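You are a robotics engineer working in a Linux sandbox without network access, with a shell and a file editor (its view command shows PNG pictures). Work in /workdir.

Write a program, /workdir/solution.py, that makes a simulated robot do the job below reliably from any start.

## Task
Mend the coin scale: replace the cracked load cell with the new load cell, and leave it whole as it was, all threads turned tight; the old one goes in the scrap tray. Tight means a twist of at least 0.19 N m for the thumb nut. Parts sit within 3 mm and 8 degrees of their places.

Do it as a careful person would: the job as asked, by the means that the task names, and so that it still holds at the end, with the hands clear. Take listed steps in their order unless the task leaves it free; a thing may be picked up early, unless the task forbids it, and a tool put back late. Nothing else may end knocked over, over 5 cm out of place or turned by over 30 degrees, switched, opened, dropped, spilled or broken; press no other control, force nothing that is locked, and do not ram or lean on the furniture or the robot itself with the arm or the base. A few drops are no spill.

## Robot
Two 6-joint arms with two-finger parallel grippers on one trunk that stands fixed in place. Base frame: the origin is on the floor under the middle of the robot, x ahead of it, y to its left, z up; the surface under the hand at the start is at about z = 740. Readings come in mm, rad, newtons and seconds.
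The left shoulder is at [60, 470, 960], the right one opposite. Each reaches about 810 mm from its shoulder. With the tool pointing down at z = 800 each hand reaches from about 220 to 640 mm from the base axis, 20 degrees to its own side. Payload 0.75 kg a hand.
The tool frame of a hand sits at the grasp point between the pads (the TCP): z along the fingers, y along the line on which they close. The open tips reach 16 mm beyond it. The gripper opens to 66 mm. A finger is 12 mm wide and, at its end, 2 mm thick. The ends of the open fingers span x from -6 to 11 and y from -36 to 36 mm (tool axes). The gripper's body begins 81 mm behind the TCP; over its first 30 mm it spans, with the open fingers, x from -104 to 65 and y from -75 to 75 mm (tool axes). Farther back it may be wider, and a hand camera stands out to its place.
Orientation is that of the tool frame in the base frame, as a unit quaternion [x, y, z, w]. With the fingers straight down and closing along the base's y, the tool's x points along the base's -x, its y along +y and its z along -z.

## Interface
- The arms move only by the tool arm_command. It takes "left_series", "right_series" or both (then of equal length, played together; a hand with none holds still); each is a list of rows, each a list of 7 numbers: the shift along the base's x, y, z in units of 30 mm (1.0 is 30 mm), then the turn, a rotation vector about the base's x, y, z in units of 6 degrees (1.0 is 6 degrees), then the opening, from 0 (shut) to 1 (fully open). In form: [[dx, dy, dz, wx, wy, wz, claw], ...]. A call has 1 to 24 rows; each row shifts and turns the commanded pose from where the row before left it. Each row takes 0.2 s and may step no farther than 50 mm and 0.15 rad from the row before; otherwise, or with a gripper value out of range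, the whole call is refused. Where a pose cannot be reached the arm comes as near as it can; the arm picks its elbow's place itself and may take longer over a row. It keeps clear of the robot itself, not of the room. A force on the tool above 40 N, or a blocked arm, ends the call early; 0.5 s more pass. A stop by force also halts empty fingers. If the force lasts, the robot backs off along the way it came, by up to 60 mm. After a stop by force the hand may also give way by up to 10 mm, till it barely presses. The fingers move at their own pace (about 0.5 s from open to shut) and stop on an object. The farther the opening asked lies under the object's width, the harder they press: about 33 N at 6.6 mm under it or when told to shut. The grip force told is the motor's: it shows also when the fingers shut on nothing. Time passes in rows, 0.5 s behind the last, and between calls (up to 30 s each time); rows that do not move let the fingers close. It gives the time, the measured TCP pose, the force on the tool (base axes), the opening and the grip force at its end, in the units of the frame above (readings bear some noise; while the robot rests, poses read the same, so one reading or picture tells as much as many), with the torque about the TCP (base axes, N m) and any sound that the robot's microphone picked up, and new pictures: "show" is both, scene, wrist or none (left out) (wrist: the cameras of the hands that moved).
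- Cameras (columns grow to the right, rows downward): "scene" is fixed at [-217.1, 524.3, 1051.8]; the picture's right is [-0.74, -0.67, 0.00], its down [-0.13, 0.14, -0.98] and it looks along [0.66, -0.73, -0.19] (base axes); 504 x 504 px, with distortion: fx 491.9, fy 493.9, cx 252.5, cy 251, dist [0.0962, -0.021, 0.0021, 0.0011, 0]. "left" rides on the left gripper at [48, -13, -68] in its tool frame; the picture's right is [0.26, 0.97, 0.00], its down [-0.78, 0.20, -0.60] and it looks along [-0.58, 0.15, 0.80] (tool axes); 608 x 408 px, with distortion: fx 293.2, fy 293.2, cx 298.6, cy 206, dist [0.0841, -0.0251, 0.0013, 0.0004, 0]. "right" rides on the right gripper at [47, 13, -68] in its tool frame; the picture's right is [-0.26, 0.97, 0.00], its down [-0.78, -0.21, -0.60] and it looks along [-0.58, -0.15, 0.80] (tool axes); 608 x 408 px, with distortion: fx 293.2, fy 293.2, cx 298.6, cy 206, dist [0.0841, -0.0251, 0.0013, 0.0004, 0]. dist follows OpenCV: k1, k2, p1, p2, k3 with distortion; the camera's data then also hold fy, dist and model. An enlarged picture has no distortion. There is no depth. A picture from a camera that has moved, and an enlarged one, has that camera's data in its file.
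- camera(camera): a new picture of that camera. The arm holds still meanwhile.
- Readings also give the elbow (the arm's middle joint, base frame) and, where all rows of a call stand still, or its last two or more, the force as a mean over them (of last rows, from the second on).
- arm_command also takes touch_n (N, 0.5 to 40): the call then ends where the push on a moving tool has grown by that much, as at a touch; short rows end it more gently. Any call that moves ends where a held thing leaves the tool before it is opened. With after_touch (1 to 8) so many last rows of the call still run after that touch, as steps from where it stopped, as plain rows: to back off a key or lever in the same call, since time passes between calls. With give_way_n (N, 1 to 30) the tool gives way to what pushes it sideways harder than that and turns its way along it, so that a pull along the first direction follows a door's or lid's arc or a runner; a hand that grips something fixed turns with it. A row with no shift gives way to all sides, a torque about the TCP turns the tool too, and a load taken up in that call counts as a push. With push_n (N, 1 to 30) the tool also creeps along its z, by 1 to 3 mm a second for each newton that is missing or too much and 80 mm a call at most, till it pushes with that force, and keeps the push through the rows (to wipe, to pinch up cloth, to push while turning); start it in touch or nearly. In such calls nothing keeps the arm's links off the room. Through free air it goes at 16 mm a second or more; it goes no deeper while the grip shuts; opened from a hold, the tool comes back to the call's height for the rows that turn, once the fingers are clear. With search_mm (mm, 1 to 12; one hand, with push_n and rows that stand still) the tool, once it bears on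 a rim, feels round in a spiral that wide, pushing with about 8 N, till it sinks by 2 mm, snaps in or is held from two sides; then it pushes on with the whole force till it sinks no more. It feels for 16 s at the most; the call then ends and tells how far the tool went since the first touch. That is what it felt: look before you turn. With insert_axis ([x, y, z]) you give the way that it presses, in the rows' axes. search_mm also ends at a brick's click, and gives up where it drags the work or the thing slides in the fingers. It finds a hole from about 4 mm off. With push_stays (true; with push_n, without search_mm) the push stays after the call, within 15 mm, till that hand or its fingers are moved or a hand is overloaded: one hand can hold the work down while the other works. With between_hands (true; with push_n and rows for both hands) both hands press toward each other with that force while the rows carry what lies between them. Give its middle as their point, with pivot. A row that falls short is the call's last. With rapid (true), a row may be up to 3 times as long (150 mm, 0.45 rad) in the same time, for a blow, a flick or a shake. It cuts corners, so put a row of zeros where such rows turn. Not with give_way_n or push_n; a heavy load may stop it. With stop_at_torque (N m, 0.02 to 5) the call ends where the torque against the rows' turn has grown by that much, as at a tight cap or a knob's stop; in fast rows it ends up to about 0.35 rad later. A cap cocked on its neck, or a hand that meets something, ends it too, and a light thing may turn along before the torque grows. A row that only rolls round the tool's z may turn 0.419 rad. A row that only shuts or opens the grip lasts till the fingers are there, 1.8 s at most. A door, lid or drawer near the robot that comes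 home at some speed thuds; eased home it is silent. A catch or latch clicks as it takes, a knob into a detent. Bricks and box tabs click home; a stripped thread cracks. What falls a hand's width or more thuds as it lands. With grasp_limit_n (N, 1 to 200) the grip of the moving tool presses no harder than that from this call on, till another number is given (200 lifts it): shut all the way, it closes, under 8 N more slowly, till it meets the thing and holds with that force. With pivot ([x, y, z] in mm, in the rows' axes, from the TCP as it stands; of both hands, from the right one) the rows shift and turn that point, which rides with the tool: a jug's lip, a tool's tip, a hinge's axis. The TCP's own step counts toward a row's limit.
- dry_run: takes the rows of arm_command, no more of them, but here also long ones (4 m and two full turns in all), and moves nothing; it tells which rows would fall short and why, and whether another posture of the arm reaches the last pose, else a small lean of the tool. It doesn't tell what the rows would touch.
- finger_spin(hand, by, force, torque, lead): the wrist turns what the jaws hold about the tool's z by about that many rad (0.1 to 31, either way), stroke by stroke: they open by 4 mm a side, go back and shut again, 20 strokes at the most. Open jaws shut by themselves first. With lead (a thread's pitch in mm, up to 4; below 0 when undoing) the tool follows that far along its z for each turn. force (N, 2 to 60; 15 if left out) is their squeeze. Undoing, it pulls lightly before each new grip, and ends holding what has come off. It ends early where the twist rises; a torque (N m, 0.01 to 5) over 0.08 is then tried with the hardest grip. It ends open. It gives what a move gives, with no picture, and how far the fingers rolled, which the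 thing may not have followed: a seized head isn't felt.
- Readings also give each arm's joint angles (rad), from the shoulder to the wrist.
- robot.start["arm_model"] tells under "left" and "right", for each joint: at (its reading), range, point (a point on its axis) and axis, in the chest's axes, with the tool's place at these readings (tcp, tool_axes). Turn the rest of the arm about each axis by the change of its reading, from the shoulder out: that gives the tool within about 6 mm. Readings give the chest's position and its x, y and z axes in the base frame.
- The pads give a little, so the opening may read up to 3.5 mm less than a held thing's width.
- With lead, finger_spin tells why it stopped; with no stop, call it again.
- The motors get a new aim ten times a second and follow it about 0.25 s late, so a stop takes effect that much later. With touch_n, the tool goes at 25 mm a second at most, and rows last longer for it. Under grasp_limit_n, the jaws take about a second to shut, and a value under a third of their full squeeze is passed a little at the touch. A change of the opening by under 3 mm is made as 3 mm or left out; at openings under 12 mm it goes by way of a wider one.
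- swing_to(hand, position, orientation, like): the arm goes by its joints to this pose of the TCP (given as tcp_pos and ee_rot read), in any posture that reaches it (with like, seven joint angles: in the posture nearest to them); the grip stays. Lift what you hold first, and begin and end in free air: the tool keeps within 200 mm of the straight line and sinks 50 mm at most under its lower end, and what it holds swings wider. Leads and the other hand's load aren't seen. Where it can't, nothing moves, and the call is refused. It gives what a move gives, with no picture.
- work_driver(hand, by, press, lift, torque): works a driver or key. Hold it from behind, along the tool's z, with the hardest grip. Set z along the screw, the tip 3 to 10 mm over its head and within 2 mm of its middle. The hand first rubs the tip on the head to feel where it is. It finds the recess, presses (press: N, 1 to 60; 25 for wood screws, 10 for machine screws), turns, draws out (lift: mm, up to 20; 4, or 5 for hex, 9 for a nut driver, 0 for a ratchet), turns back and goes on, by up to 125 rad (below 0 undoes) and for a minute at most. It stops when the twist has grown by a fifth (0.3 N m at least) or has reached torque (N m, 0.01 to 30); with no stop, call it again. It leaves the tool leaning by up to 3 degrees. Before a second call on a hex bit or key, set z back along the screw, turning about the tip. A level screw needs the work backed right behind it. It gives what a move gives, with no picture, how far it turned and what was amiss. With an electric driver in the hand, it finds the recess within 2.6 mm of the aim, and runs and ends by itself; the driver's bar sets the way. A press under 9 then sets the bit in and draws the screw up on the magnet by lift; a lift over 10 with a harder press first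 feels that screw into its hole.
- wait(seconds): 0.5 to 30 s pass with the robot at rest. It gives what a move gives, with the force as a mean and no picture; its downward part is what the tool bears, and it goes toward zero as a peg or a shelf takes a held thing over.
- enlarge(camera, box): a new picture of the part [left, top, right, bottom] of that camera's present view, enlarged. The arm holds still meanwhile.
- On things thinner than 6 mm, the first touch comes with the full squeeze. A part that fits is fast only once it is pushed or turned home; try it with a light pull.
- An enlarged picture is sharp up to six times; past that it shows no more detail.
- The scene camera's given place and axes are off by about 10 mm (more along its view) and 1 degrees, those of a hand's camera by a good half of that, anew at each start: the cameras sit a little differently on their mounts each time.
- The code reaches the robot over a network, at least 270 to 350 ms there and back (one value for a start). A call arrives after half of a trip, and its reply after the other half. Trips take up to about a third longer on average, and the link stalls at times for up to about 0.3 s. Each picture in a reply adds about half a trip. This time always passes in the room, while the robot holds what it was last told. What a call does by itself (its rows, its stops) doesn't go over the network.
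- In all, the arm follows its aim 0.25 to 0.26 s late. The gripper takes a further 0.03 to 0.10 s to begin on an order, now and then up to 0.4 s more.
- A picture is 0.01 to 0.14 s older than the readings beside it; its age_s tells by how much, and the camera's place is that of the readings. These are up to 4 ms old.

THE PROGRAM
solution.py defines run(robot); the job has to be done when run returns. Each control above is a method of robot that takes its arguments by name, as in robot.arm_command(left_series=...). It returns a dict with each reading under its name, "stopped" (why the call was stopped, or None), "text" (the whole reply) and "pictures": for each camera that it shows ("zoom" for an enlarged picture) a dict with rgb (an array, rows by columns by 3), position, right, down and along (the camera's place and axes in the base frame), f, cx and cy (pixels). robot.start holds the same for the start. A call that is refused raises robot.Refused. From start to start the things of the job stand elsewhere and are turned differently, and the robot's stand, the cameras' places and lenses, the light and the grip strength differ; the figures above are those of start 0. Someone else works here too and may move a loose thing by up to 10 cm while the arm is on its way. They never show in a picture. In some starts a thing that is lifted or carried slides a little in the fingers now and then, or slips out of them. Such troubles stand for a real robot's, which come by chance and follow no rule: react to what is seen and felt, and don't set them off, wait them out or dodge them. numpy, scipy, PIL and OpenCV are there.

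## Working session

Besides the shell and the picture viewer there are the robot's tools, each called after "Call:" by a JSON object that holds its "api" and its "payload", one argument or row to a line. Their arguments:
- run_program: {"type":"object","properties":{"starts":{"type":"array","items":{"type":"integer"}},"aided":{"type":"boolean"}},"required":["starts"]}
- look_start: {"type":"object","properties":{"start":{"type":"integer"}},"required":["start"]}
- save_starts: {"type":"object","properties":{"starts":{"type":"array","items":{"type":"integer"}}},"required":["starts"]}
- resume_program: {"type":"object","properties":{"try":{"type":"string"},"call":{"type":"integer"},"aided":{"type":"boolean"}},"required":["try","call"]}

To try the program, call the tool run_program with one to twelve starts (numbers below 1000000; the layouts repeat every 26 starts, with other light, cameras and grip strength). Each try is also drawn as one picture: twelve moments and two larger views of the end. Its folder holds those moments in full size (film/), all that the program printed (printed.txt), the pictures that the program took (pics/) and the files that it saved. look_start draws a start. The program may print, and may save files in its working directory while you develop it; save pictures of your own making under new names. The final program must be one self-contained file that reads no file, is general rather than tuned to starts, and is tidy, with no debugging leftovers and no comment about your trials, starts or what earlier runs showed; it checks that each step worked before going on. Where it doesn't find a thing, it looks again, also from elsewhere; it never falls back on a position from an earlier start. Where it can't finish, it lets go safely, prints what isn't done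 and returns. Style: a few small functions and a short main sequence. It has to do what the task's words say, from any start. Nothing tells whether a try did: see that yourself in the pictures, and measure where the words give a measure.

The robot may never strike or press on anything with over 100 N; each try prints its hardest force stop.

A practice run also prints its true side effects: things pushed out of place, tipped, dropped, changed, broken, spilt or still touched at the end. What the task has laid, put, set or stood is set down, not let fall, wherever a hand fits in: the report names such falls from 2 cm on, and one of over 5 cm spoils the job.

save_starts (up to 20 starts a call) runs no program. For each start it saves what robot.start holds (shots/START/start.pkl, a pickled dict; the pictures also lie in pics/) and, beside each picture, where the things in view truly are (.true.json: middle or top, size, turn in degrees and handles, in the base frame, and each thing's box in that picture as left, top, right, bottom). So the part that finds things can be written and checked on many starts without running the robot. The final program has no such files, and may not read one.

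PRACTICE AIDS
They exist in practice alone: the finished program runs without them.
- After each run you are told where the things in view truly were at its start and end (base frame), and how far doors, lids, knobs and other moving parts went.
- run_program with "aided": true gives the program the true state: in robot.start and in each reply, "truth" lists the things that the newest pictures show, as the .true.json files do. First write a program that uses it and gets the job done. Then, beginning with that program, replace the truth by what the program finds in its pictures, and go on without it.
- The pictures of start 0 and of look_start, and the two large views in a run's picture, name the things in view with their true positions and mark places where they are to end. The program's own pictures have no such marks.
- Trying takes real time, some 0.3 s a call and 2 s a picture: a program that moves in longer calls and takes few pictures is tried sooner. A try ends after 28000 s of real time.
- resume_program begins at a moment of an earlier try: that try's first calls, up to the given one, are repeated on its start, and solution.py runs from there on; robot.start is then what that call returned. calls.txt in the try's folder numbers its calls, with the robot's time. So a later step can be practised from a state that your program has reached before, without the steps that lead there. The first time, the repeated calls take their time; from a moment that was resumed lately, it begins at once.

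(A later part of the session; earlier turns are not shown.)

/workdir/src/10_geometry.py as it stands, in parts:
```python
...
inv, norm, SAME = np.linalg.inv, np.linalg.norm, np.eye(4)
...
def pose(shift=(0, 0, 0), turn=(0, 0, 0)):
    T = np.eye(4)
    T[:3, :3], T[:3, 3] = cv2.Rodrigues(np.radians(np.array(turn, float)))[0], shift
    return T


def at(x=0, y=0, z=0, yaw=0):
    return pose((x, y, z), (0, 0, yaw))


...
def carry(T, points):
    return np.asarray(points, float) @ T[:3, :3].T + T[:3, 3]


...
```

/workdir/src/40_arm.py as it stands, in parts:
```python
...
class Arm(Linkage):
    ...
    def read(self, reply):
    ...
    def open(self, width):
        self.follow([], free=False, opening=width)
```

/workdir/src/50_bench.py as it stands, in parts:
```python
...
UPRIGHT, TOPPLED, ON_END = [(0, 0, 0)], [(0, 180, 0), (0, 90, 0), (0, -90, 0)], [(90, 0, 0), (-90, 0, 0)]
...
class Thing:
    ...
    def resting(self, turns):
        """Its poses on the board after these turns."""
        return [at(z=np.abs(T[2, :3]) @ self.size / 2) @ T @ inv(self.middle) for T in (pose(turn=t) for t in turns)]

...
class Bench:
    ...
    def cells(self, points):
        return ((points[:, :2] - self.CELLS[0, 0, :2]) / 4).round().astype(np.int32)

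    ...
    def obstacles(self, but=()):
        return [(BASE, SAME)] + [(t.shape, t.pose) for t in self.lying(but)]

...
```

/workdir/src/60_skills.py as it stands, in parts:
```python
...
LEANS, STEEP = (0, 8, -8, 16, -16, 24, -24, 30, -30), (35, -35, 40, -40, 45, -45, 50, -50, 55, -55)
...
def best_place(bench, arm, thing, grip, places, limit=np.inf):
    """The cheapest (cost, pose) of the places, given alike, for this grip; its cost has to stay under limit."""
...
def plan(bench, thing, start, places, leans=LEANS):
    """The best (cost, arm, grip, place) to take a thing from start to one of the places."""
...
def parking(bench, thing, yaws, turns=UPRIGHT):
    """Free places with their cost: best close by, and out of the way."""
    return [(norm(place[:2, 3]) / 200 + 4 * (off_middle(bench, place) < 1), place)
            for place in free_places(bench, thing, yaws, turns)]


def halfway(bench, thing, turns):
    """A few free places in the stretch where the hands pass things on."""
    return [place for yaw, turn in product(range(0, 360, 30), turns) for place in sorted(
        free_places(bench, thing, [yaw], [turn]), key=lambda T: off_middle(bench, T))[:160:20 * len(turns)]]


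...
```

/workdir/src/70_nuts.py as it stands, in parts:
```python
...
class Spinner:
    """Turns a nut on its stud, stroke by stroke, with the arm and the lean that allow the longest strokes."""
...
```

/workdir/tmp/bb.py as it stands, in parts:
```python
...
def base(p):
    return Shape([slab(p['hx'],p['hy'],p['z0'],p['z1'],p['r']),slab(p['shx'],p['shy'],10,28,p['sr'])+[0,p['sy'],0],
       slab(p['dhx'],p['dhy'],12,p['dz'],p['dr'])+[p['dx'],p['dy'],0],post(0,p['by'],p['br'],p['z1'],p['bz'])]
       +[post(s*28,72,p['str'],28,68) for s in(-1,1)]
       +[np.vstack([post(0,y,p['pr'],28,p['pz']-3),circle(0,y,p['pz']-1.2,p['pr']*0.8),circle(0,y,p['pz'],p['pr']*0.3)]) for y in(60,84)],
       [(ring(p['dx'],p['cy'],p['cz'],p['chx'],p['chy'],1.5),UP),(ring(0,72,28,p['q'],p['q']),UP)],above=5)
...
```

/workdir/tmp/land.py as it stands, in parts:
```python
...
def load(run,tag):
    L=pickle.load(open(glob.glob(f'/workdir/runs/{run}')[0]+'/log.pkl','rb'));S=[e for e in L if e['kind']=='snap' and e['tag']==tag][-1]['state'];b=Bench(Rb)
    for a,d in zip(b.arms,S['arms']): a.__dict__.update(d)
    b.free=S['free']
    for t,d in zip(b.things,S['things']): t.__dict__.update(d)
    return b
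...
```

```bash
cd /workdir && md5sum solution.py && ls runs/030_start91 && cat runs/030_start91/printed.txt && wc -l runs/030_start91/calls.txt && tail -110 runs/030_start91/calls.txt | cut -c1-110 | awk 'NR%1==0' | head -75; ls runs/030_start91/pics | grep png | tail -50 | tr '\n' ' '; cat tools/show.py tools/last.py
```

```text
b3b643336901c88bc1db480a04772edd  solution.py
calls.txt
film
film.png
pics
printed.txt
solution.py
Trouble: the clamp plate is not in the fingers.
Trouble: the thumb nut is not in the fingers.
Trouble: the thumb nut lies where neither hand can move it.
Trouble: the thumb nut lies where neither hand can move it.
Trouble: the thumb nut lies where neither hand can move it.
Trouble: the thumb nut lies where neither hand can move it.
Trouble: the thumb nut lies where neither hand can move it.
Stopped: a step keeps failing. Not done: screw on one nut, screw on the other nut, tighten the nuts, fit the carrier, fit the scoop
363 runs/030_start91/calls.txt
254 547.4 s arm_command
255 547.8 s camera
256 549.5 s arm_command
257 551.4 s arm_command
258 553.3 s arm_command
259 555.9 s arm_command
260 556.3 s camera
261 560.0 s arm_command
262 560.4 s camera
263 562.6 s arm_command
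264 562.9 s camera
265 564.5 s arm_command
266 565.6 s arm_command
267 566.6 s arm_command
268 567.8 s arm_command
269 568.2 s camera
270 569.0 s camera
271 571.2 s arm_command
272 571.6 s camera
273 574.2 s arm_command
274 574.5 s camera
275 577.1 s arm_command
276 577.5 s camera
277 582.9 s arm_command
278 587.8 s arm_command
279 588.2 s camera
280 589.8 s arm_command
281 590.2 s camera
282 592.2 s arm_command
283 593.7 s arm_command
284 595.4 s arm_command
285 595.8 s camera
286 596.6 s enlarge
287 599.2 s arm_command
288 601.4 s arm_command
289 603.8 s arm_command
290 604.1 s camera
291 607.9 s arm_command
292 608.3 s camera
293 613.5 s arm_command
294 613.9 s camera
295 621.8 s arm_command
296 625.8 s arm_command
297 626.2 s camera
298 630.1 s arm_command
299 630.5 s camera
300 636.0 s arm_command
301 636.4 s camera
302 659.0 s arm_command
303 662.9 s arm_command
304 666.5 s arm_command
305 666.9 s camera
306 670.7 s arm_command
307 671.0 s camera
308 676.3 s arm_command
309 676.7 s camera
310 685.6 s arm_command
311 689.5 s arm_command
312 689.9 s camera
313 693.8 s arm_command
314 694.2 s camera
315 699.8 s arm_command
316 700.1 s camera
317 723.2 s arm_command
318 727.0 s arm_command
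319 730.4 s arm_command
320 730.9 s camera
321 734.7 s arm_command
322 735.2 s camera
323 740.4 s arm_command
324 740.9 s camera
325 749.5 s arm_command
326 753.4 s arm_command
327 753.8 s camera
328 757.7 s arm_command
279_left.png 282_left.png 284_left.png 287_left.png 289_left.png 292_left.png 294_left.png 296_left.png 301_left.png 303_left.png 305_left.png 311_left.png 312_left.png 314_left.png 316_left.png 318_left.png 321_left.png 323_left.png 328_left.png 329_zoom.png 333_left.png 335_left.png 337_left.png 340_left.png 343_left.png 345_left.png 350_left.png 352_left.png 354_left.png 357_left.png 359_left.png 361_left.png 366_left.png 368_left.png 370_left.png 373_left.png 375_left.png 378_left.png 382_left.png 384_left.png 387_left.png 390_left.png 392_left.png 394_left.png 399_left.png 401_left.png 403_left.png 406_left.png 408_left.png 410_left.png """show.py run [calls...] : overlays of the fits"""
import sys,glob,pickle,cv2,numpy as np,os
d=sorted(glob.glob(f'/workdir/runs/{sys.argv[1]}*'))[0];L=pickle.load(open(d+'/log.pkl','rb'))
K=float(os.environ.get('K',1));N=int(os.environ.get('N',3));OFF=int(os.environ.get('OFF',0));RAW=os.environ.get('RAW')
shots=[e['call'] for e in L if e['kind']=='shot'];fs=sorted([f for f in glob.glob(d+'/pics/*.png') if not os.path.basename(f).startswith('000_')],key=lambda f:int(os.path.basename(f).split('_')[0]))
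files=dict(zip(shots,fs[len(fs)-len(shots):]))
calls=[]
for a in sys.argv[2:]:
    if '-' in a: x,y=map(int,a.split('-'));calls+=[c for c in sorted(files) if x<=c<=y]
    else: calls.append(int(a))
ims=[]
for c in calls:
    im=cv2.imread(files[c]);im=((im/255.)**0.8*255).astype(np.uint8);im=cv2.resize(im,None,fx=K,fy=K,interpolation=cv2.INTER_CUBIC);t=str(c)
    for i,e in enumerate([e for e in L if e['kind']=='fit' and e['call']==c]):
        t+=' %.2f'%e['share']
        if not RAW:
          for p in (e['px']+0.5)*K-0.5: cv2.circle(im,tuple(np.round(p*16).astype(int)),10,[(0,0,255),(255,0,255),(0,255,255),(255,255,0)][i%4],-1,cv2.LINE_AA,4)
    cv2.putText(im,t,(5,20),0,0.6,(0,0,0),4);cv2.putText(im,t,(5,20),0,0.6,(0,255,255),1)
    if os.environ.get('CROP'):
        x0,y0,x1,y1=[int(int(v)*K) for v in os.environ['CROP'].split(',')];im=np.ascontiguousarray(im[y0:y1,x0:x1]);cv2.putText(im,t,(5,20),0,0.6,(0,0,0),4);cv2.putText(im,t,(5,20),0,0.6,(0,255,255),1)
    ims.append(im)
H=max(i.shape[0] for i in ims);W=max(i.shape[1] for i in ims);ims=[cv2.copyMakeBorder(i,0,H-i.shape[0],0,W-i.shape[1],0) for i in ims]
while len(ims)%N: ims.append(ims[0]*0)
cv2.imwrite('/workdir/tmp/a.png',np.vstack([np.hstack(ims[i:i+N]) for i in range(0,len(ims),N)]))
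"""last.py runprefix : the last picture that the program took in each try"""
import sys,glob,os,cv2,numpy as np
ims=[]
for d in sorted(glob.glob(f'/workdir/runs/{sys.argv[1]}*'),key=lambda d:int(d.split('start')[-1])):
    f=sorted(glob.glob(d+'/pics/*.png'),key=lambda f:int(os.path.basename(f).split('_')[0]))[-1]
    im=cv2.resize(cv2.imread(f),(500,336),interpolation=cv2.INTER_AREA);t=d.split('_')[-1]
    cv2.putText(im,t,(5,20),0,0.6,(0,0,0),4);cv2.putText(im,t,(5,20),0,0.6,(0,255,255),1);ims.append(im)
while len(ims)%3: ims.append(ims[0]*0)
cv2.imwrite('/workdir/tmp/a.png',np.vstack([np.hstack(ims[i:i+3]) for i in range(0,len(ims),3)]))
```

View /workdir/runs/030_start91/film.png

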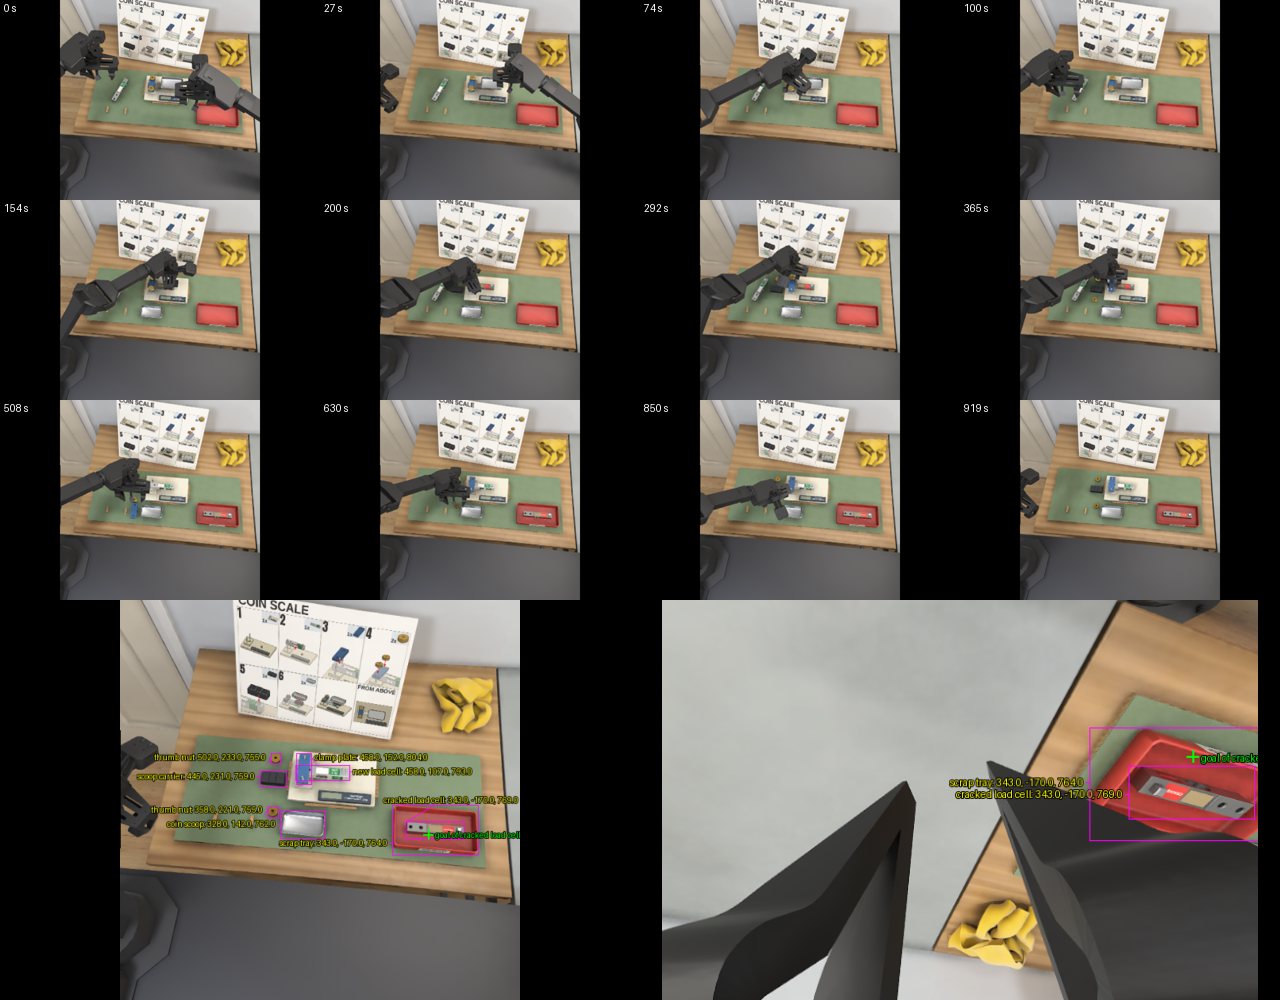

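```bash
cd /workdir && python3 - <<'E'
import cv2,numpy as np
n=['328_left','329_zoom','333_left','335_left','337_left','340_left','343_left','345_left','357_left']
ims=[cv2.resize(cv2.imread(f'runs/030_start91/pics/{k}.png'),(608,408)) for k in n]
for im,k in zip(ims,n): cv2.putText(im,k,(5,20),0,0.6,(0,255,255),2)
cv2.imwrite('tmp/a.png',np.vstack([np.hstack(ims[i:i+3]) for i in (0,3,6)]))
E
cat runs/030_start91/pics/343_left.json; ls runs/030_start91/pics | head -20; cat dev/log.py; cat tools/dev.py
```

```text
{"position": [318.8, 210.8, 885.2], "right": [-0.2078, 0.9779, 0.0253], "down": [0.8736, 0.1738, 0.4546], "along": [0.4402, 0.1166, -0.8903], "f": 293.2, "cx": 298.6, "cy": 206.0, "fy": 293.2, "dist": [0.0841, -0.0251, 0.0013, 0.0004, 0], "model": "radial", "age_s": 0.025}000_left.json
000_left.png
000_right.json
000_right.png
000_scene.json
000_scene.png
008_right.json
008_right.png
010_right.json
010_right.png
013_right.json
013_right.png
014_right.json
014_right.png
017_right.json
017_right.png
020_right.json
020_right.png
022_right.json
022_right.png
# ================================================================ development only
import pickle,time,os,traceback,base64,zlib
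np.set_printoptions(suppress=True,precision=2,linewidth=220)
_f=open('log.txt','w');LOG=[];CALL=[0,0.0];TRUTH={}
def say(*a): print('[%d %.0fs]'%tuple(CALL),*a,file=_f,flush=True)
class Spy:
    def __init__(s,r): s._r=r;s.start=r.start;s.Refused=r.Refused
    def __getattr__(s,n):
        f=getattr(s._r,n)
        def g(**kw):
            CALL[0]+=1;r=f(**kw);CALL[1]=r.get('clock',CALL[1])
            t=r.get('truth')
            if t: TRUTH['t']=t if isinstance(t,list) else t['things']
            if n in('camera','enlarge'): LOG.append(dict(kind='shot',call=CALL[0]))
            if n not in('arm_command','camera','wait','enlarge') or r.get('stopped') or 'sound' in r.get('text',''): say(n,{k:v for k,v in kw.items() if 'series' not in k},'->',' | '.join(l for l in r['text'].split('\n') if not l.startswith(('left_','right_','chest','clock'))))
            return r
        return g
def truth(name):
    return [t for t in TRUTH.get('t',[]) if t['name']==name]
def s6(T): return np.r_[T[:3,3],turn_of(at(yaw=-yaw_of(T))@T)[:2],yaw_of(T)]
def wrap(cls,name,after):
    f=getattr(cls,name) if cls else globals()[name]
    def g(*a,**k):
        r=f(*a,**k);after(r,*a,**k);return r
    if cls: setattr(cls,name,g)
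    else: globals()[name]=g
FIT=[None]
def _photo(r,arm): r.call=CALL[0];r.hand=arm.name;r.width=round(arm.width)
wrap(Arm,'photo',_photo)
def _find(r,photo,shape,guess,blockers,spread,reach=0,still=False):
    FIT[0]=r;LOG.append(dict(kind='fit',call=photo.call,hand=photo.hand,T=r[0],guess=guess,share=r[1],px=photo.outline(shape,r[0],blockers)[1].astype(np.float32),px0=photo.outline(shape,guess,blockers)[1].astype(np.float32),spread=spread,reach=reach))
wrap(None,'find',_find)
_learn=Arm.learn
def learn(arm,seen,noise):
    m=gap(arm.now,seen);ok=_learn(arm,seen,noise);say('  scale',arm.name,'share %.2f'%FIT[0][1],'miss',m,'sd',np.sqrt(np.diag(noise)),'' if ok else 'REFUSED');return ok
Arm.learn=learn
def _sight(r,bench,arm,photo,start=None):
    if not r: say('  scale not seen, share %.2f'%FIT[0][1],len(LOG[-1]['px']))
    LOG.append(dict(kind='look',call=photo.call,hand=arm.name,view=arm.view,mount=arm.mount,q=arm.q,width=arm.width,things=[(t.name,t.pose,t.holder and t.holder.name,t.seated) for t in bench.things],truth=TRUTH.get('t')))
wrap(Bench,'sight_scale',_sight)
def _spot(r,bench,arm,photo,thing,*a,**k):
    L=LOG[-1];say('  spot',thing.name,'held' if thing.holder else '',r,'share %.2f'%FIT[0][1],'n',len(L['px']),'moved',six(inv(L['guess'])@L['T']),'at',s6(arm.now@thing.pose if thing.holder else thing.pose))
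wrap(Bench,'spot',_spot)
MERIT=[0]
def _weigh(r,*a): MERIT[0]=max(MERIT[0],r[0])
wrap(None,'weigh',_weigh)
def _disc(r,thing,sights,spot,radius,turns=UPRIGHT):
    merit,MERIT[0]=MERIT[0],0
    say('  discover',thing.name,r,'merit %.2f'%merit,len(sights),'views',s6(thing.pose),'up',thing.pose[2,:3],'truth',[(t['centre'],t['yaw']) for t in truth(thing.name)])
    LOG.append(dict(kind='disc',call=CALL[0],name=thing.name,pose=thing.pose,found=r,spot=spot,radius=radius,upright=turns is UPRIGHT,before=BEFORE[0],sights=[(p.call,p.hand,[(NAMES.get(id(s),p.width),T,m) for s,T,m in b],v) for p,b,v in sights]))
    for p,b,v in sights if r else (): LOG.append(dict(kind='fit',call=p.call,hand=p.hand,T=v@thing.pose,guess=v@thing.pose,share=merit,px=p.outline(thing.shape,v@thing.pose,b)[1]))
NAMES={id(globals()[k]):k for k in 'BASE CELL PLATE NUT CARRIER SCOOP TRAY'.split()}
wrap(None,'discover',_disc)
BEFORE=[None];_discover=discover
def discover(thing,*a): BEFORE[0]=thing.pose;return _discover(thing,*a)
def _hunt(r,photo,view,shape,anchor,pixels,blockers,spread,rests=None):
    say('  hunt',len(pixels),[round(f[1],2) for f in r])
wrap(None,'hunt',_hunt)
Arm.force=property(lambda a:np.array(a.reply[a.name+'_contact_force']));Arm.moment=property(lambda a:np.array(a.reply[a.name+'_moment']))
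def _follow(r,arm,path,free=True,**o):
    if not len(path): return
    LOG.append(dict(kind='move',call=CALL[0],hand=arm.name,aim=arm.aim,rub=arm.rub,q=arm.q,goal=path[-1],lag=arm.lag,sag=arm.sag,free=free,stop=r,J=arm.forward(arm.q)[1],T=arm.forward(arm.q)[0],width=arm.width,F=arm.force,M=arm.moment,n=len(path),opts=o))
    g=arm.placed(path[-1]);say('move',arm.name,len(path),'to',g[:3,3],'err',gap(g,arm.now),'bend %.2f'%arm.q[2],'F',arm.force,'M',arm.moment,'w',arm.width,o or '',r or '')
wrap(Arm,'follow',_follow)
def _open(r,arm,width,**o): say('open',arm.name,width,'->',arm.width,arm.reply[arm.name+'_grasp_force'],'F',arm.force,'M',arm.moment,'at',arm.now[:3,3])
wrap(Arm,'open',_open)
def snapshot(bench,tag):
    S=dict(arms=[{k:v for k,v in a.__dict__.items() if k not in('robot','reply')} for a in bench.arms],free=bench.free,things=[{k:(v and v.name if k=='holder' else v) for k,v in t.__dict__.items() if k in('pose','seated','holder','lost','width')} for t in bench.things],call=CALL[0])
    LOG.append(dict(kind='snap',tag=tag,call=CALL[0],state=S));say('=== snapshot',tag)
def restore(bench,blob):
    S=pickle.loads(zlib.decompress(base64.b64decode(blob)))
    for a,d in zip(bench.arms,S['arms']):
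        a.__dict__.update(d)
    bench.free=S['free'];CALL[0]=S['call']
    for t,d in zip(bench.things,S['things']):
        t.__dict__.update(d);t.lost=d.get('lost',t.pose is None);t.holder=t.holder and [a for a in bench.arms if a.name==t.holder][0]
def harness(main):
    def run(robot):
        t=time.process_time()
        try: main(Spy(robot))
        except Exception: say(traceback.format_exc());print(traceback.format_exc()[-600:])
        finally: say('cpu',time.process_time()-t);pickle.dump(LOG,open('log.pkl','wb'))
    return run
def _route(r,bench,thing,places):
    say('ROUTE',thing.name,r[0].name,'tilts %d %d'%(180-tilt_of(thing.pose@r[1]),180-tilt_of(r[2]@r[1])),'up',thing.pose[2,:3].round(1),r[2][2,:3].round(1),'grip at',r[1][:3,3],'x',r[1][:3,0],'from',s6(thing.pose),'to',s6(r[2]),'whole' if r[3] else 'half')
wrap(None,'route',_route)
def _spin(r,s,bench,nut): say('SPINNER',s.arm.name,'lean',s.lean,'span',s.span,'middle',s.middle)
wrap(Spinner,'__init__',_spin)
def _meas(r,s,photo): say('HEIGHT %.2f'%s.height,r,'yaw',s.yaw)
wrap(Spinner,'spot',_meas)
def _swing(r,s,angle,step,down=0,**o): say('SWING %.0f step %d down %.1f -> yaw %.1f'%(angle,step,down,s.yaw),'off',gap(s.hand(s.yaw),s.arm.now))
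wrap(Spinner,'swing',_swing)
def _ho(r,bench,arm,thing,seat): say('OVER',thing.name,'depth',thing.depth,gap(seat,arm.now@thing.pose))
wrap(None,'off_seat',_ho)
def _cu(r,arm,photo,point): r.call=CALL[0];r.hand=arm.name;r.width=round(arm.width)
wrap(Arm,'close_up',_cu)
def _tight(r,s,torque): say('TIGHT',s.nut.seat[0,3],torque,'turned %.0f'%r,'height %.2f'%s.height)
wrap(Spinner,'tighten',_tight)
_init=Trouble.__init__
def _tr(s,*a): say('TROUBLE',*a,[f.name for f in traceback.extract_stack()[-8:-1] if f.name!='g']);_init(s,*a)
Trouble.__init__=_tr
BENCH=[None];STEP=[0];SKIP=[0];BLOB=globals().get('BLOB')
_attempt,_survey=attempt,survey
def attempt(bench,step,*things):
    STEP[0]+=1
    if STEP[0]<=SKIP[0]: return
    _attempt(bench,step,*things);snapshot(bench,'s%d'%STEP[0]);say('DONE',STEP[0],step.__name__,things[0].name)
def survey(bench):
    if BLOB:
        restore(bench,BLOB);SKIP[0]=int(TAG[1:])
        for a in bench.arms: a.read(a.robot.start)
    else: _survey(bench);snapshot(bench,'s0')
import sys,glob,pickle,json,os
_src=''.join(open(f).read()+'\n\n' for f in sorted(glob.glob('/workdir/src/*.py')))
exec(compile(_src,'srcall','exec'))
np.set_printoptions(suppress=True,precision=2,linewidth=200)
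def draw(photo,items,k=2,gamma=0.8,crop=None):
    im=((photo.rgb[...,::-1]/255.)**gamma*255).astype(np.uint8)
    im=cv2.resize(im,None,fx=k,fy=k,interpolation=cv2.INTER_CUBIC)
    cols=[(0,0,255),(0,255,255),(255,0,255),(255,255,0),(0,255,0),(255,128,0),(255,255,255)]
    for i,it in enumerate(items):
        shape,T=it[:2];bl=it[2] if len(it)>2 else ()
        _,px,n,w=photo.outline(shape,T,bl)
        for p in (px+0.5)*k-0.5: cv2.circle(im,tuple(np.round(p*16).astype(int)),12,cols[i%7],-1,cv2.LINE_AA,4)
    if crop: im=im[crop[1]*k:crop[3]*k,crop[0]*k:crop[2]*k]
    return im
def tile(ims,n,out='/workdir/tmp/a.png'):
    H=max(i.shape[0] for i in ims); W=max(i.shape[1] for i in ims)
    ims=[cv2.copyMakeBorder(i,0,H-i.shape[0],0,W-i.shape[1],0) for i in ims]
    while len(ims)%n: ims.append(ims[0]*0)
    cv2.imwrite(out,np.vstack([np.hstack(ims[i:i+n]) for i in range(0,len(ims),n)]))
def label(im,t):
    im=np.ascontiguousarray(im);cv2.putText(im,str(t),(5,20),0,0.6,(0,0,0),4);cv2.putText(im,str(t),(5,20),0,0.6,(0,255,255),1);return im
def rectify(photo,T,o,ex,ey,rx,ry,k=8,grid=10,gamma=0.8):
    """plane o+a*ex+b*ey of the frame T (->camera)"""
    a=np.arange(rx[0],rx[1],1/k);b=np.arange(ry[1],ry[0],-1/k)
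    A,B=np.meshgrid(a,b);P=np.array(o)+A.reshape(-1,1)*ex+B.reshape(-1,1)*ey
    uv=photo.project(carry(T,P)).astype(np.float32).reshape(*A.shape,2)
    im=cv2.remap(((photo.rgb[...,::-1]/255.)**gamma*255).astype(np.uint8),uv[...,0],uv[...,1],cv2.INTER_CUBIC)
    ov=im.copy()
    for g in np.arange(np.ceil(rx[0]/grid)*grid,rx[1],grid):
        u=int(round((g-rx[0])*k));cv2.line(ov,(u,0),(u,im.shape[0]),(0,0,255),1);cv2.putText(im,'%g'%g,(u+2,12),0,0.4,(0,255,255),1);cv2.putText(ov,'%g'%g,(u+2,12),0,0.4,(0,255,255),1)
    for g in np.arange(np.ceil(ry[0]/grid)*grid,ry[1],grid):
        v=int(round((ry[1]-g)*k));cv2.line(ov,(0,v),(im.shape[1],v),(0,0,255),1);cv2.putText(im,'%g'%g,(2,v-2),0,0.4,(0,255,255),1);cv2.putText(ov,'%g'%g,(2,v-2),0,0.4,(0,255,255),1)
    return cv2.addWeighted(im,0.6,ov,0.4,0)
def TT(p,R):
    T=np.eye(4);T[:3,:3]=R;T[:3,3]=p;return T
def merge(items):
    class S(Shape):
        def __init__(s): pass
    m=S();m.planes=[];m.corners=[]
    m.points=np.vstack([carry(T,s.points) for s,T in items]);m.steps=np.vstack([s.steps@T[:3,:3].T for s,T in items]);m.normals=np.vstack([s.normals@T[:3,:3].T for s,T in items]);m.sharp=np.concatenate([s.sharp for s,T in items])
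    for s,T in items: m.planes+=[p@inv(T) for p in s.planes]
    return m
def lock(ph,shape,T0,c=(0,50,60),bl=(),spread=[20,20,20,5,5,5],reach=70):
    best=None;c=carry(T0,[c])[0]
    for dz in (-15,0,15):
      for rz in (-4,0,4):
        T=pose(c/norm(c)*dz+c,(0,0,rz))@pose(-c)@T0;sc,sh=scan(ph,shape,T,bl,reach,3)
        T=pose(np.r_[sh*c[2]/ph.focus[0],0])@T
        r=settle([(ph,shape,bl,SAME)],T,T0,spread,widths=(8,6,4,3,2,2,1.4,1,1))
        if best is None or r[1]>best[1]: best=r
    return best
X,Y,Z=np.eye(3)
from scipy.spatial import cKDTree
def match(photo,shape,T,bl,width):
    points,pixels,normals,weights=photo.outline(shape,T,bl)
    offsets=np.arange(-np.ceil(2.5*width+1),np.ceil(2.5*width+1)+0.1,0.5)
    e=photo.profile(pixels,normals,offsets)
    before,here,after=e[:,:-2],e[:,1:-1],e[:,2:]
    where=offsets[1:-1]+0.25*(after-before)/(2*here-before-after).clip(1e-6)
    likely=((here>before)&(here>=after))*here**2/(here**2+FAINT**2)
    likely=likely*np.sqrt(here/(here+4*FAINT))*np.exp(-0.5*(where/width).clip(-9,9)**2)
    total=likely.sum(1);miss=(likely*where.clip(-99,99)).sum(1)/(total+1e-9)
    return points,pixels,normals,weights*total/(total+0.1),miss
def bundle(build,par,free,groups,widths,sd=2.0,verbose=True):
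    """build(par)->dict of shapes; groups: [key,[photos],T,blockers]"""
    par=dict(par)
    for width in widths:
        sh=build(par);D={k:[] for k in sh}
        for f in free:
            p2=dict(par);p2[f]+=0.05;s2=build(p2)
            for k in sh:
                a,b=sh[k],s2[k];ta=a.steps/norm(a.steps,axis=1)[:,None];tb=b.steps/norm(b.steps,axis=1)[:,None]
                _,nn=cKDTree(b.points).query(a.points,k=6);d=b.points[nn]-a.points[:,None];t=tb[nn]
                d-=t*(d*t).sum(2,keepdims=True);cost=norm(d,axis=2)+5*(1-np.abs((t*ta[:,None]).sum(2)));j=cost.argmin(1);d=d[np.arange(len(d)),j];d[cost.min(1)>0.12]=0
                D[k].append(d/0.05)
        n=len(free);N=n+6*len(groups);H=np.eye(N)*1e-4;g=np.zeros(N);H[:n,:n]+=np.eye(n)/sd**2;res=[]
        for gi,G in enumerate(groups):
            key,phs,T,bl=G;tree=cKDTree(sh[key].points)
            for ph in phs:
                if len(ph.outline(sh[key],T,bl)[0])<6: continue
                pts,px,nr,w,miss=match(ph,sh[key],T,bl,width);idx=tree.query(pts)[1]
                J=np.zeros((len(pts),N))
                for i in range(n): J[:,i]=((ph.project(carry(T,pts+0.01*D[key][i][idx]))-px)*nr).sum(1)*100
                for i,d in enumerate(0.01*np.eye(6)): J[:,n+6*gi+i]=((ph.project(carry(T@pose(d[:3],d[3:]),pts))-px)*nr).sum(1)*100
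                H+=J.T@(J*w[:,None]);g+=J.T@(w*miss);res.append(np.sqrt((w*miss**2).sum()/w.sum()))
        x=np.linalg.solve(H,g)
        for i,f in enumerate(free): par[f]+=x[i]
        for gi,G in enumerate(groups): G[2]=G[2]@pose(x[n+6*gi:n+6*gi+3],x[n+6*gi+3:n+6*gi+6])
        if verbose: print(width,'rms',np.mean(res).round(3),'maxstep',np.abs(x[:n]).max().round(2),flush=True)
    s=np.sqrt(np.diag(inv(H)))
    print({f:(round(float(par[f]),2),round(float(s[i]),2)) for i,f in enumerate(free)})
    return par
def loadpic(f):
    d=json.load(open(f+'.json'));d['rgb']=cv2.imread(f+'.png')[...,::-1].copy();return Photo(d)
MOUNT0={}
for h,s in (('left',-1),('right',1)):
    M=np.eye(4);M[:3]=np.array([[-.256*s,.967,0],[-.776,-.205*s,-.596],[-.576,-.153*s,.803],[47.5,12.7*s,-67.1]]).T
    M[:3,:3]=Rotation.from_matrix(M[:3,:3]).as_matrix();MOUNT0[h]=M
def calib(h,vs):
    views=[(ph,fingers(round(w,1),8),(),SAME) for ph,w in vs];best=None
    for dz in range(-24,25,6):
        T=pose((0,0,dz))@inv(MOUNT0[h]);sc,sh=scan(views[0][0],views[0][1],T,(),60,3);T=pose(np.r_[sh*(97+dz)/293,0])@T
        r=settle(views,T,inv(MOUNT0[h]),[6,6,6,.5,.5,.5],widths=(8,6,4,3,2,2,1.4,1,1))
        if best is None or r[1]>best[1]: best=r
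    return best[0]
```

View /workdir/tmp/a.png

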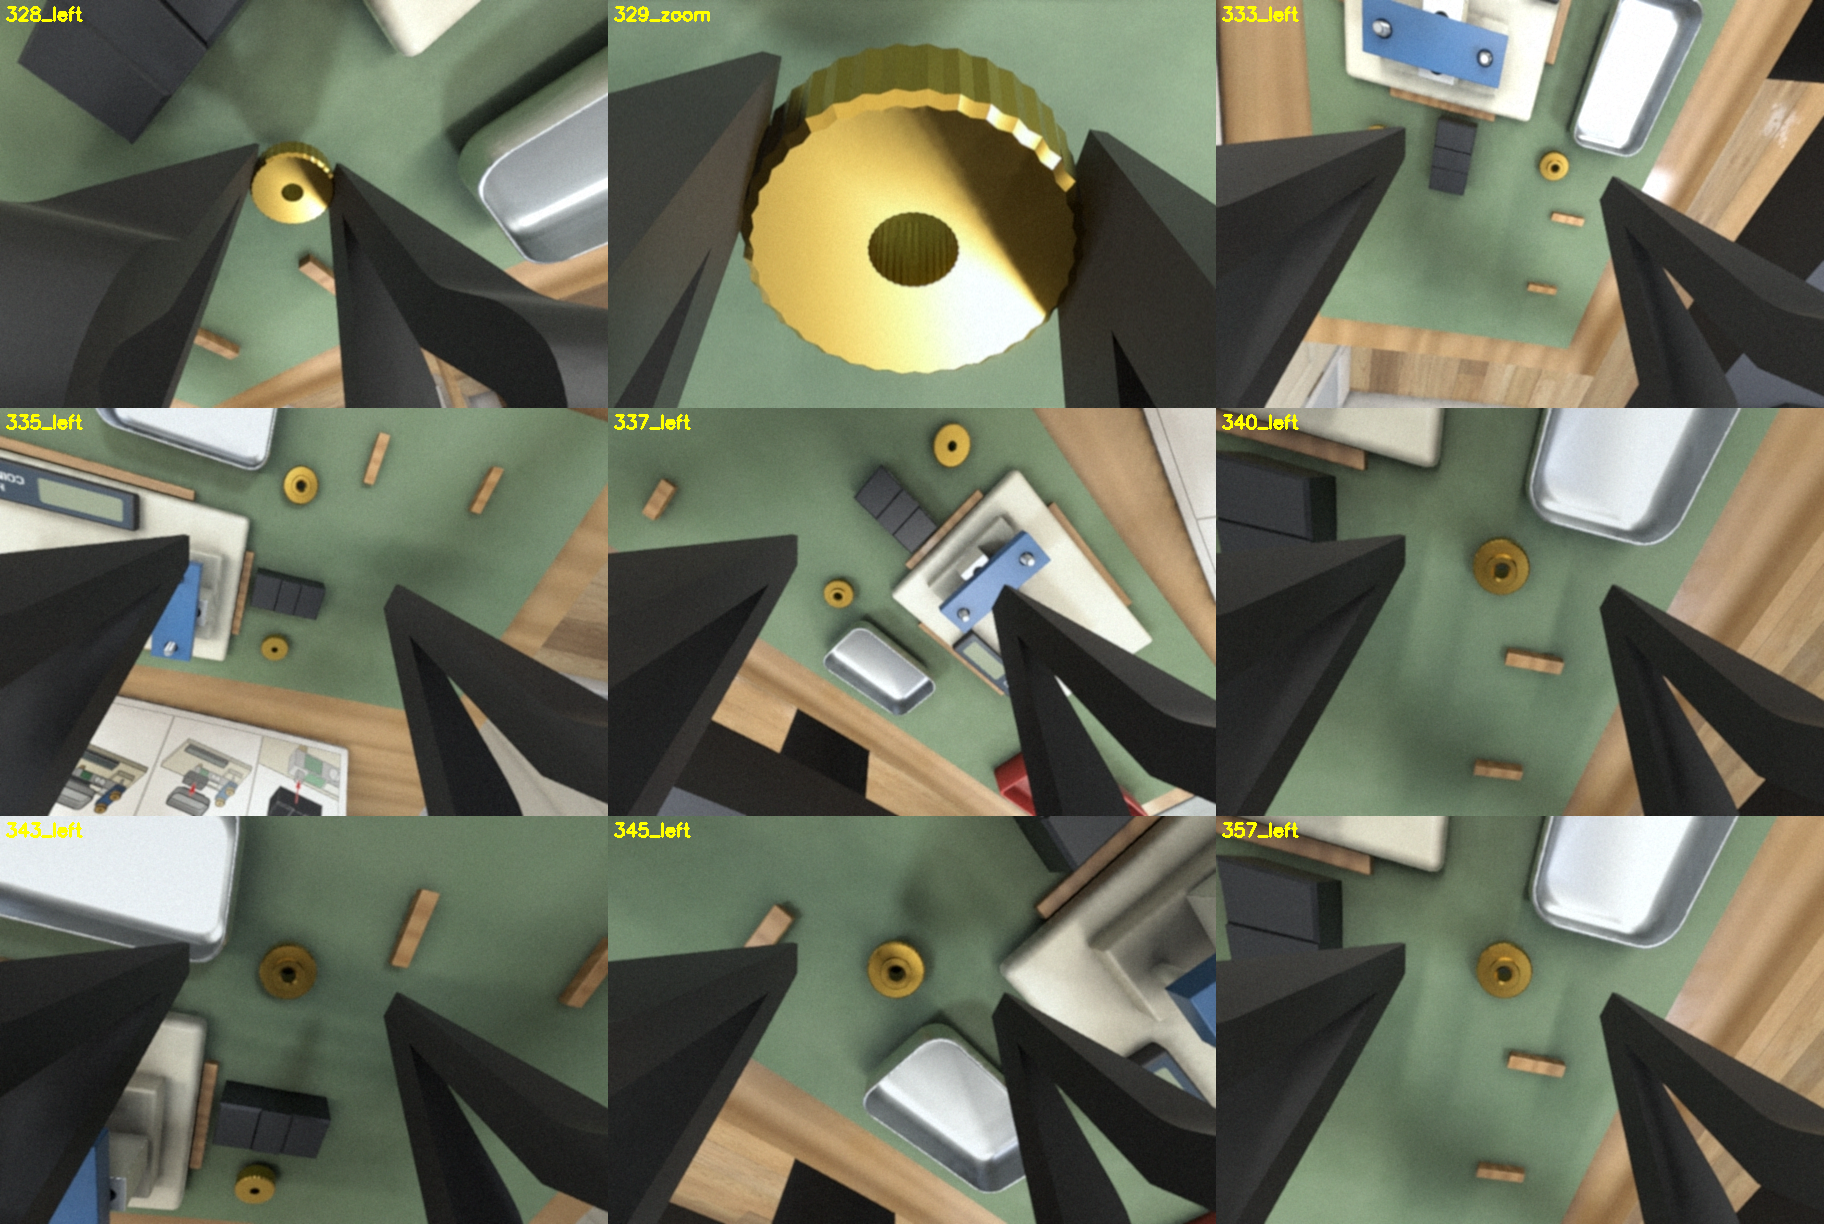

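```bash
cd /workdir && ls runs | grep -E "start(13|22|39|48|65|74)$"; cat > tmp/r91.py <<'E'
import sys
sys.argv=['x','0']
exec(open('/workdir/tmp/land.py').read().split("if __name__")[0])
for run in ('027_start65','027_start74'):
    b=load(run,'s8')
    print(run,inv(b.arms[0].base)[:3,3].round(),b.arms[0].base[:3,3].round())
    for o in b.things: print(o.name,o.pose[:3,3].round(),o.seated,end='; ')
    b.carrier.pose=at(-13,151,0);b.scoop.pose=at(-130,62,0);b.nuts[0].pose=at(44,153,0)
    t=b.nuts[1];t.seated=t.lost=False;t.pose=at(-100,141,0,20)@t.resting(TOPPLED)[0]
    sp=Spinner(b,t);place=best_place(b,sp.arm,t,sp.grip,parking(b,t,[sp.middle]))[1]
    print('\n',sp.arm.name,sp.lean,sp.span,sp.middle,None if place is None else place[:3,3])
    places=[(0,place)];t0=time.time()
    print('whole',plan(b,t,t.pose,places)[0])
    for turns,leans in ((UPRIGHT,LEANS),(ON_END,STEEP),(ON_END,LEANS),(TOPPLED,STEEP)):
        goals=places[::len(places)//30+1]
        places=[(plan(b,t,p,goals,leans)[0],p) for p in halfway(b,t,turns)]
        d=plan(b,t,t.pose,places,LEANS+STEEP)
        print(turns,len(places),'ok',sum(c<np.inf for c,_ in places),'detour',d[0],'%.0fs'%(time.time()-t0),flush=True)
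    im=np.dstack([b.free*255]*3).astype(np.uint8)
    for s,P in b.obstacles(): cv2.fillConvexPoly(im,cv2.convexHull(b.cells(carry(P,s.points))[:,::-1].copy()),(0,0,200))
    for p in halfway(b,t,ON_END): im[tuple(b.cells(p[None,:3,3])[0])]=(255,0,0)
    cv2.imwrite('tmp/f_%s.png'%run,cv2.resize(im[::-1,::-1],None,fx=5,fy=5,interpolation=0))
cv2.imwrite('tmp/a.png',np.vstack([cv2.imread('tmp/f_%s.png'%r) for r in ('027_start65','027_start74')]))
E
export OMP_NUM_THREADS=1 OPENBLAS_NUM_THREADS=1; python3 tmp/r91.py
```

```text
005_start13
006_start13
007_start39
008_start39
009_start39
010_start39
012_start13
013_start13
014_start13
015_start13
016_start13
017_start13
018_start13
019_start13
019_start22
020_start48
027_start65
027_start74
027_start65 [455.  72. 749.] [-451.  -96. -749.]
cracked load cell [-111. -251.    1.] False; new load cell [ 1. 27. 28.] True; clamp plate [-0. 72. 50.] True; thumb nut [ 35. 152.  -0.] False; thumb nut [-76. 151.  -0.] False; scoop carrier [-20. 160.  -0.] False; coin scoop [-132.   65.   -1.] False; scrap tray [-112. -249.   -3.] False; 
 left 0 320 325 [-68. 152.   0.]
whole inf
[(0, 0, 0)] 96 ok 69 detour inf 5s
[(90, 0, 0), (-90, 0, 0)] 96 ok 12 detour 15.0 16s
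[(90, 0, 0), (-90, 0, 0)] 96 ok 96 detour 19.521827363739504 19s
[(0, 180, 0), (0, 90, 0), (0, -90, 0)] 108 ok 34 detour 20.299999999999994 28s
027_start74 [441.  79. 749.] [-445.  -54. -749.]
cracked load cell [-120. -252.    2.] False; new load cell [ 0. 27. 28.] True; clamp plate [-0. 72. 50.] True; thumb nut [ 53. 153.   0.] False; thumb nut [-61. 155.  -0.] False; scoop carrier [ -4. 160.  -0.] False; coin scoop [-132.  114.   -1.] False; scrap tray [-119. -252.   -1.] False; 
 left 0 320 325 [-68. 152.   0.]
whole inf
[(0, 0, 0)] 96 ok 72 detour inf 4s
[(90, 0, 0), (-90, 0, 0)] 96 ok 20 detour 9.5 17s
[(90, 0, 0), (-90, 0, 0)] 96 ok 0 detour inf 18s
[(0, 180, 0), (0, 90, 0), (0, -90, 0)] 108 ok 0 detour inf 20s
```

View /workdir/tmp/a.png

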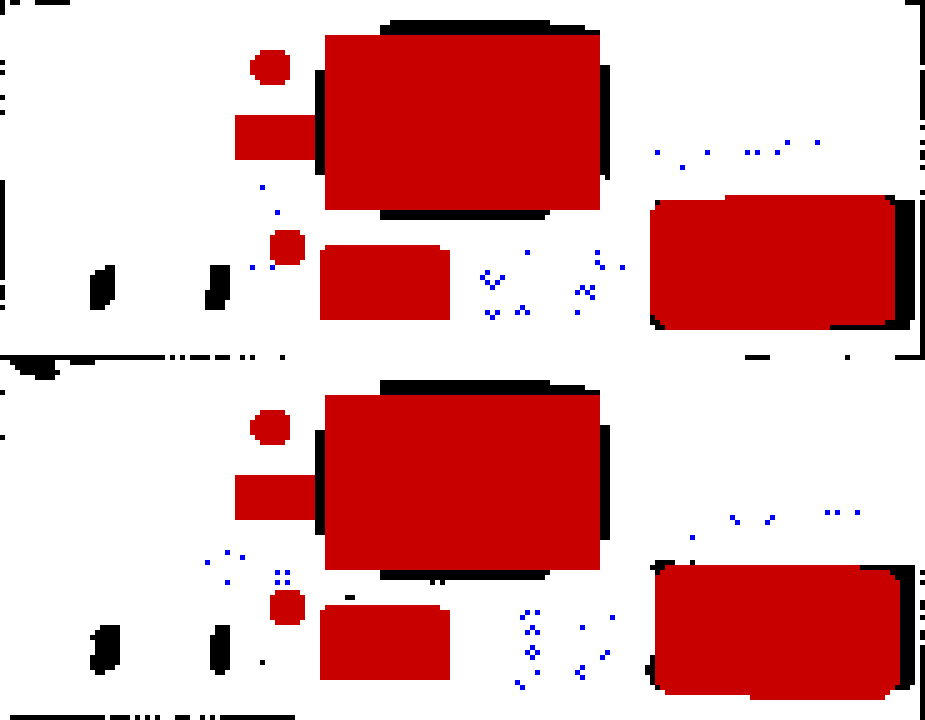

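```bash
cd /workdir && python3 - <<'E'
import glob,re
n=0
for d in sorted(glob.glob('runs/0[12]*')):
    try: L=open(d+'/log.txt').read().split('\n')
    except: continue
    n+=1
    for i,l in enumerate(L):
        if 'TROUBLE' in l and 'not in the fingers' in l:
            ds=[]
            for m in L[i+1:]:
                if 'discover' in m and 'True' in m: ds.append(m)
                if 'ROUTE' in m or 'TROUBLE' in m or 'DONE' in m or len(ds)==2: break
            rt=[]
            for m in L[i+1:]:
                if 'ROUTE' in m: rt.append(m.split()[-1])
                if 'DONE' in m: break
            print(d[5:],re.sub(r' is not in the fingers','',l.split('TROUBLE')[1])[:100].replace("'",''),'|',re.sub(r'\s+',' ',ds[-1].split('views')[1].split('truth')[0]) if ds else None,rt)
print(n)
E
```

```text
020_start40  the thumb nut [attempt, attempt, screw_on, run_down, stroke, check_grip, lose] | None []
020_start41  the thumb nut [run, attempt, attempt, unscrew, undo, check_grip, lose] | None ['whole', 'whole', 'whole', 'whole']Traceback (most recent call last):
  File "<stdin>", line 17, in <module>
IndexError: list index out of range
```

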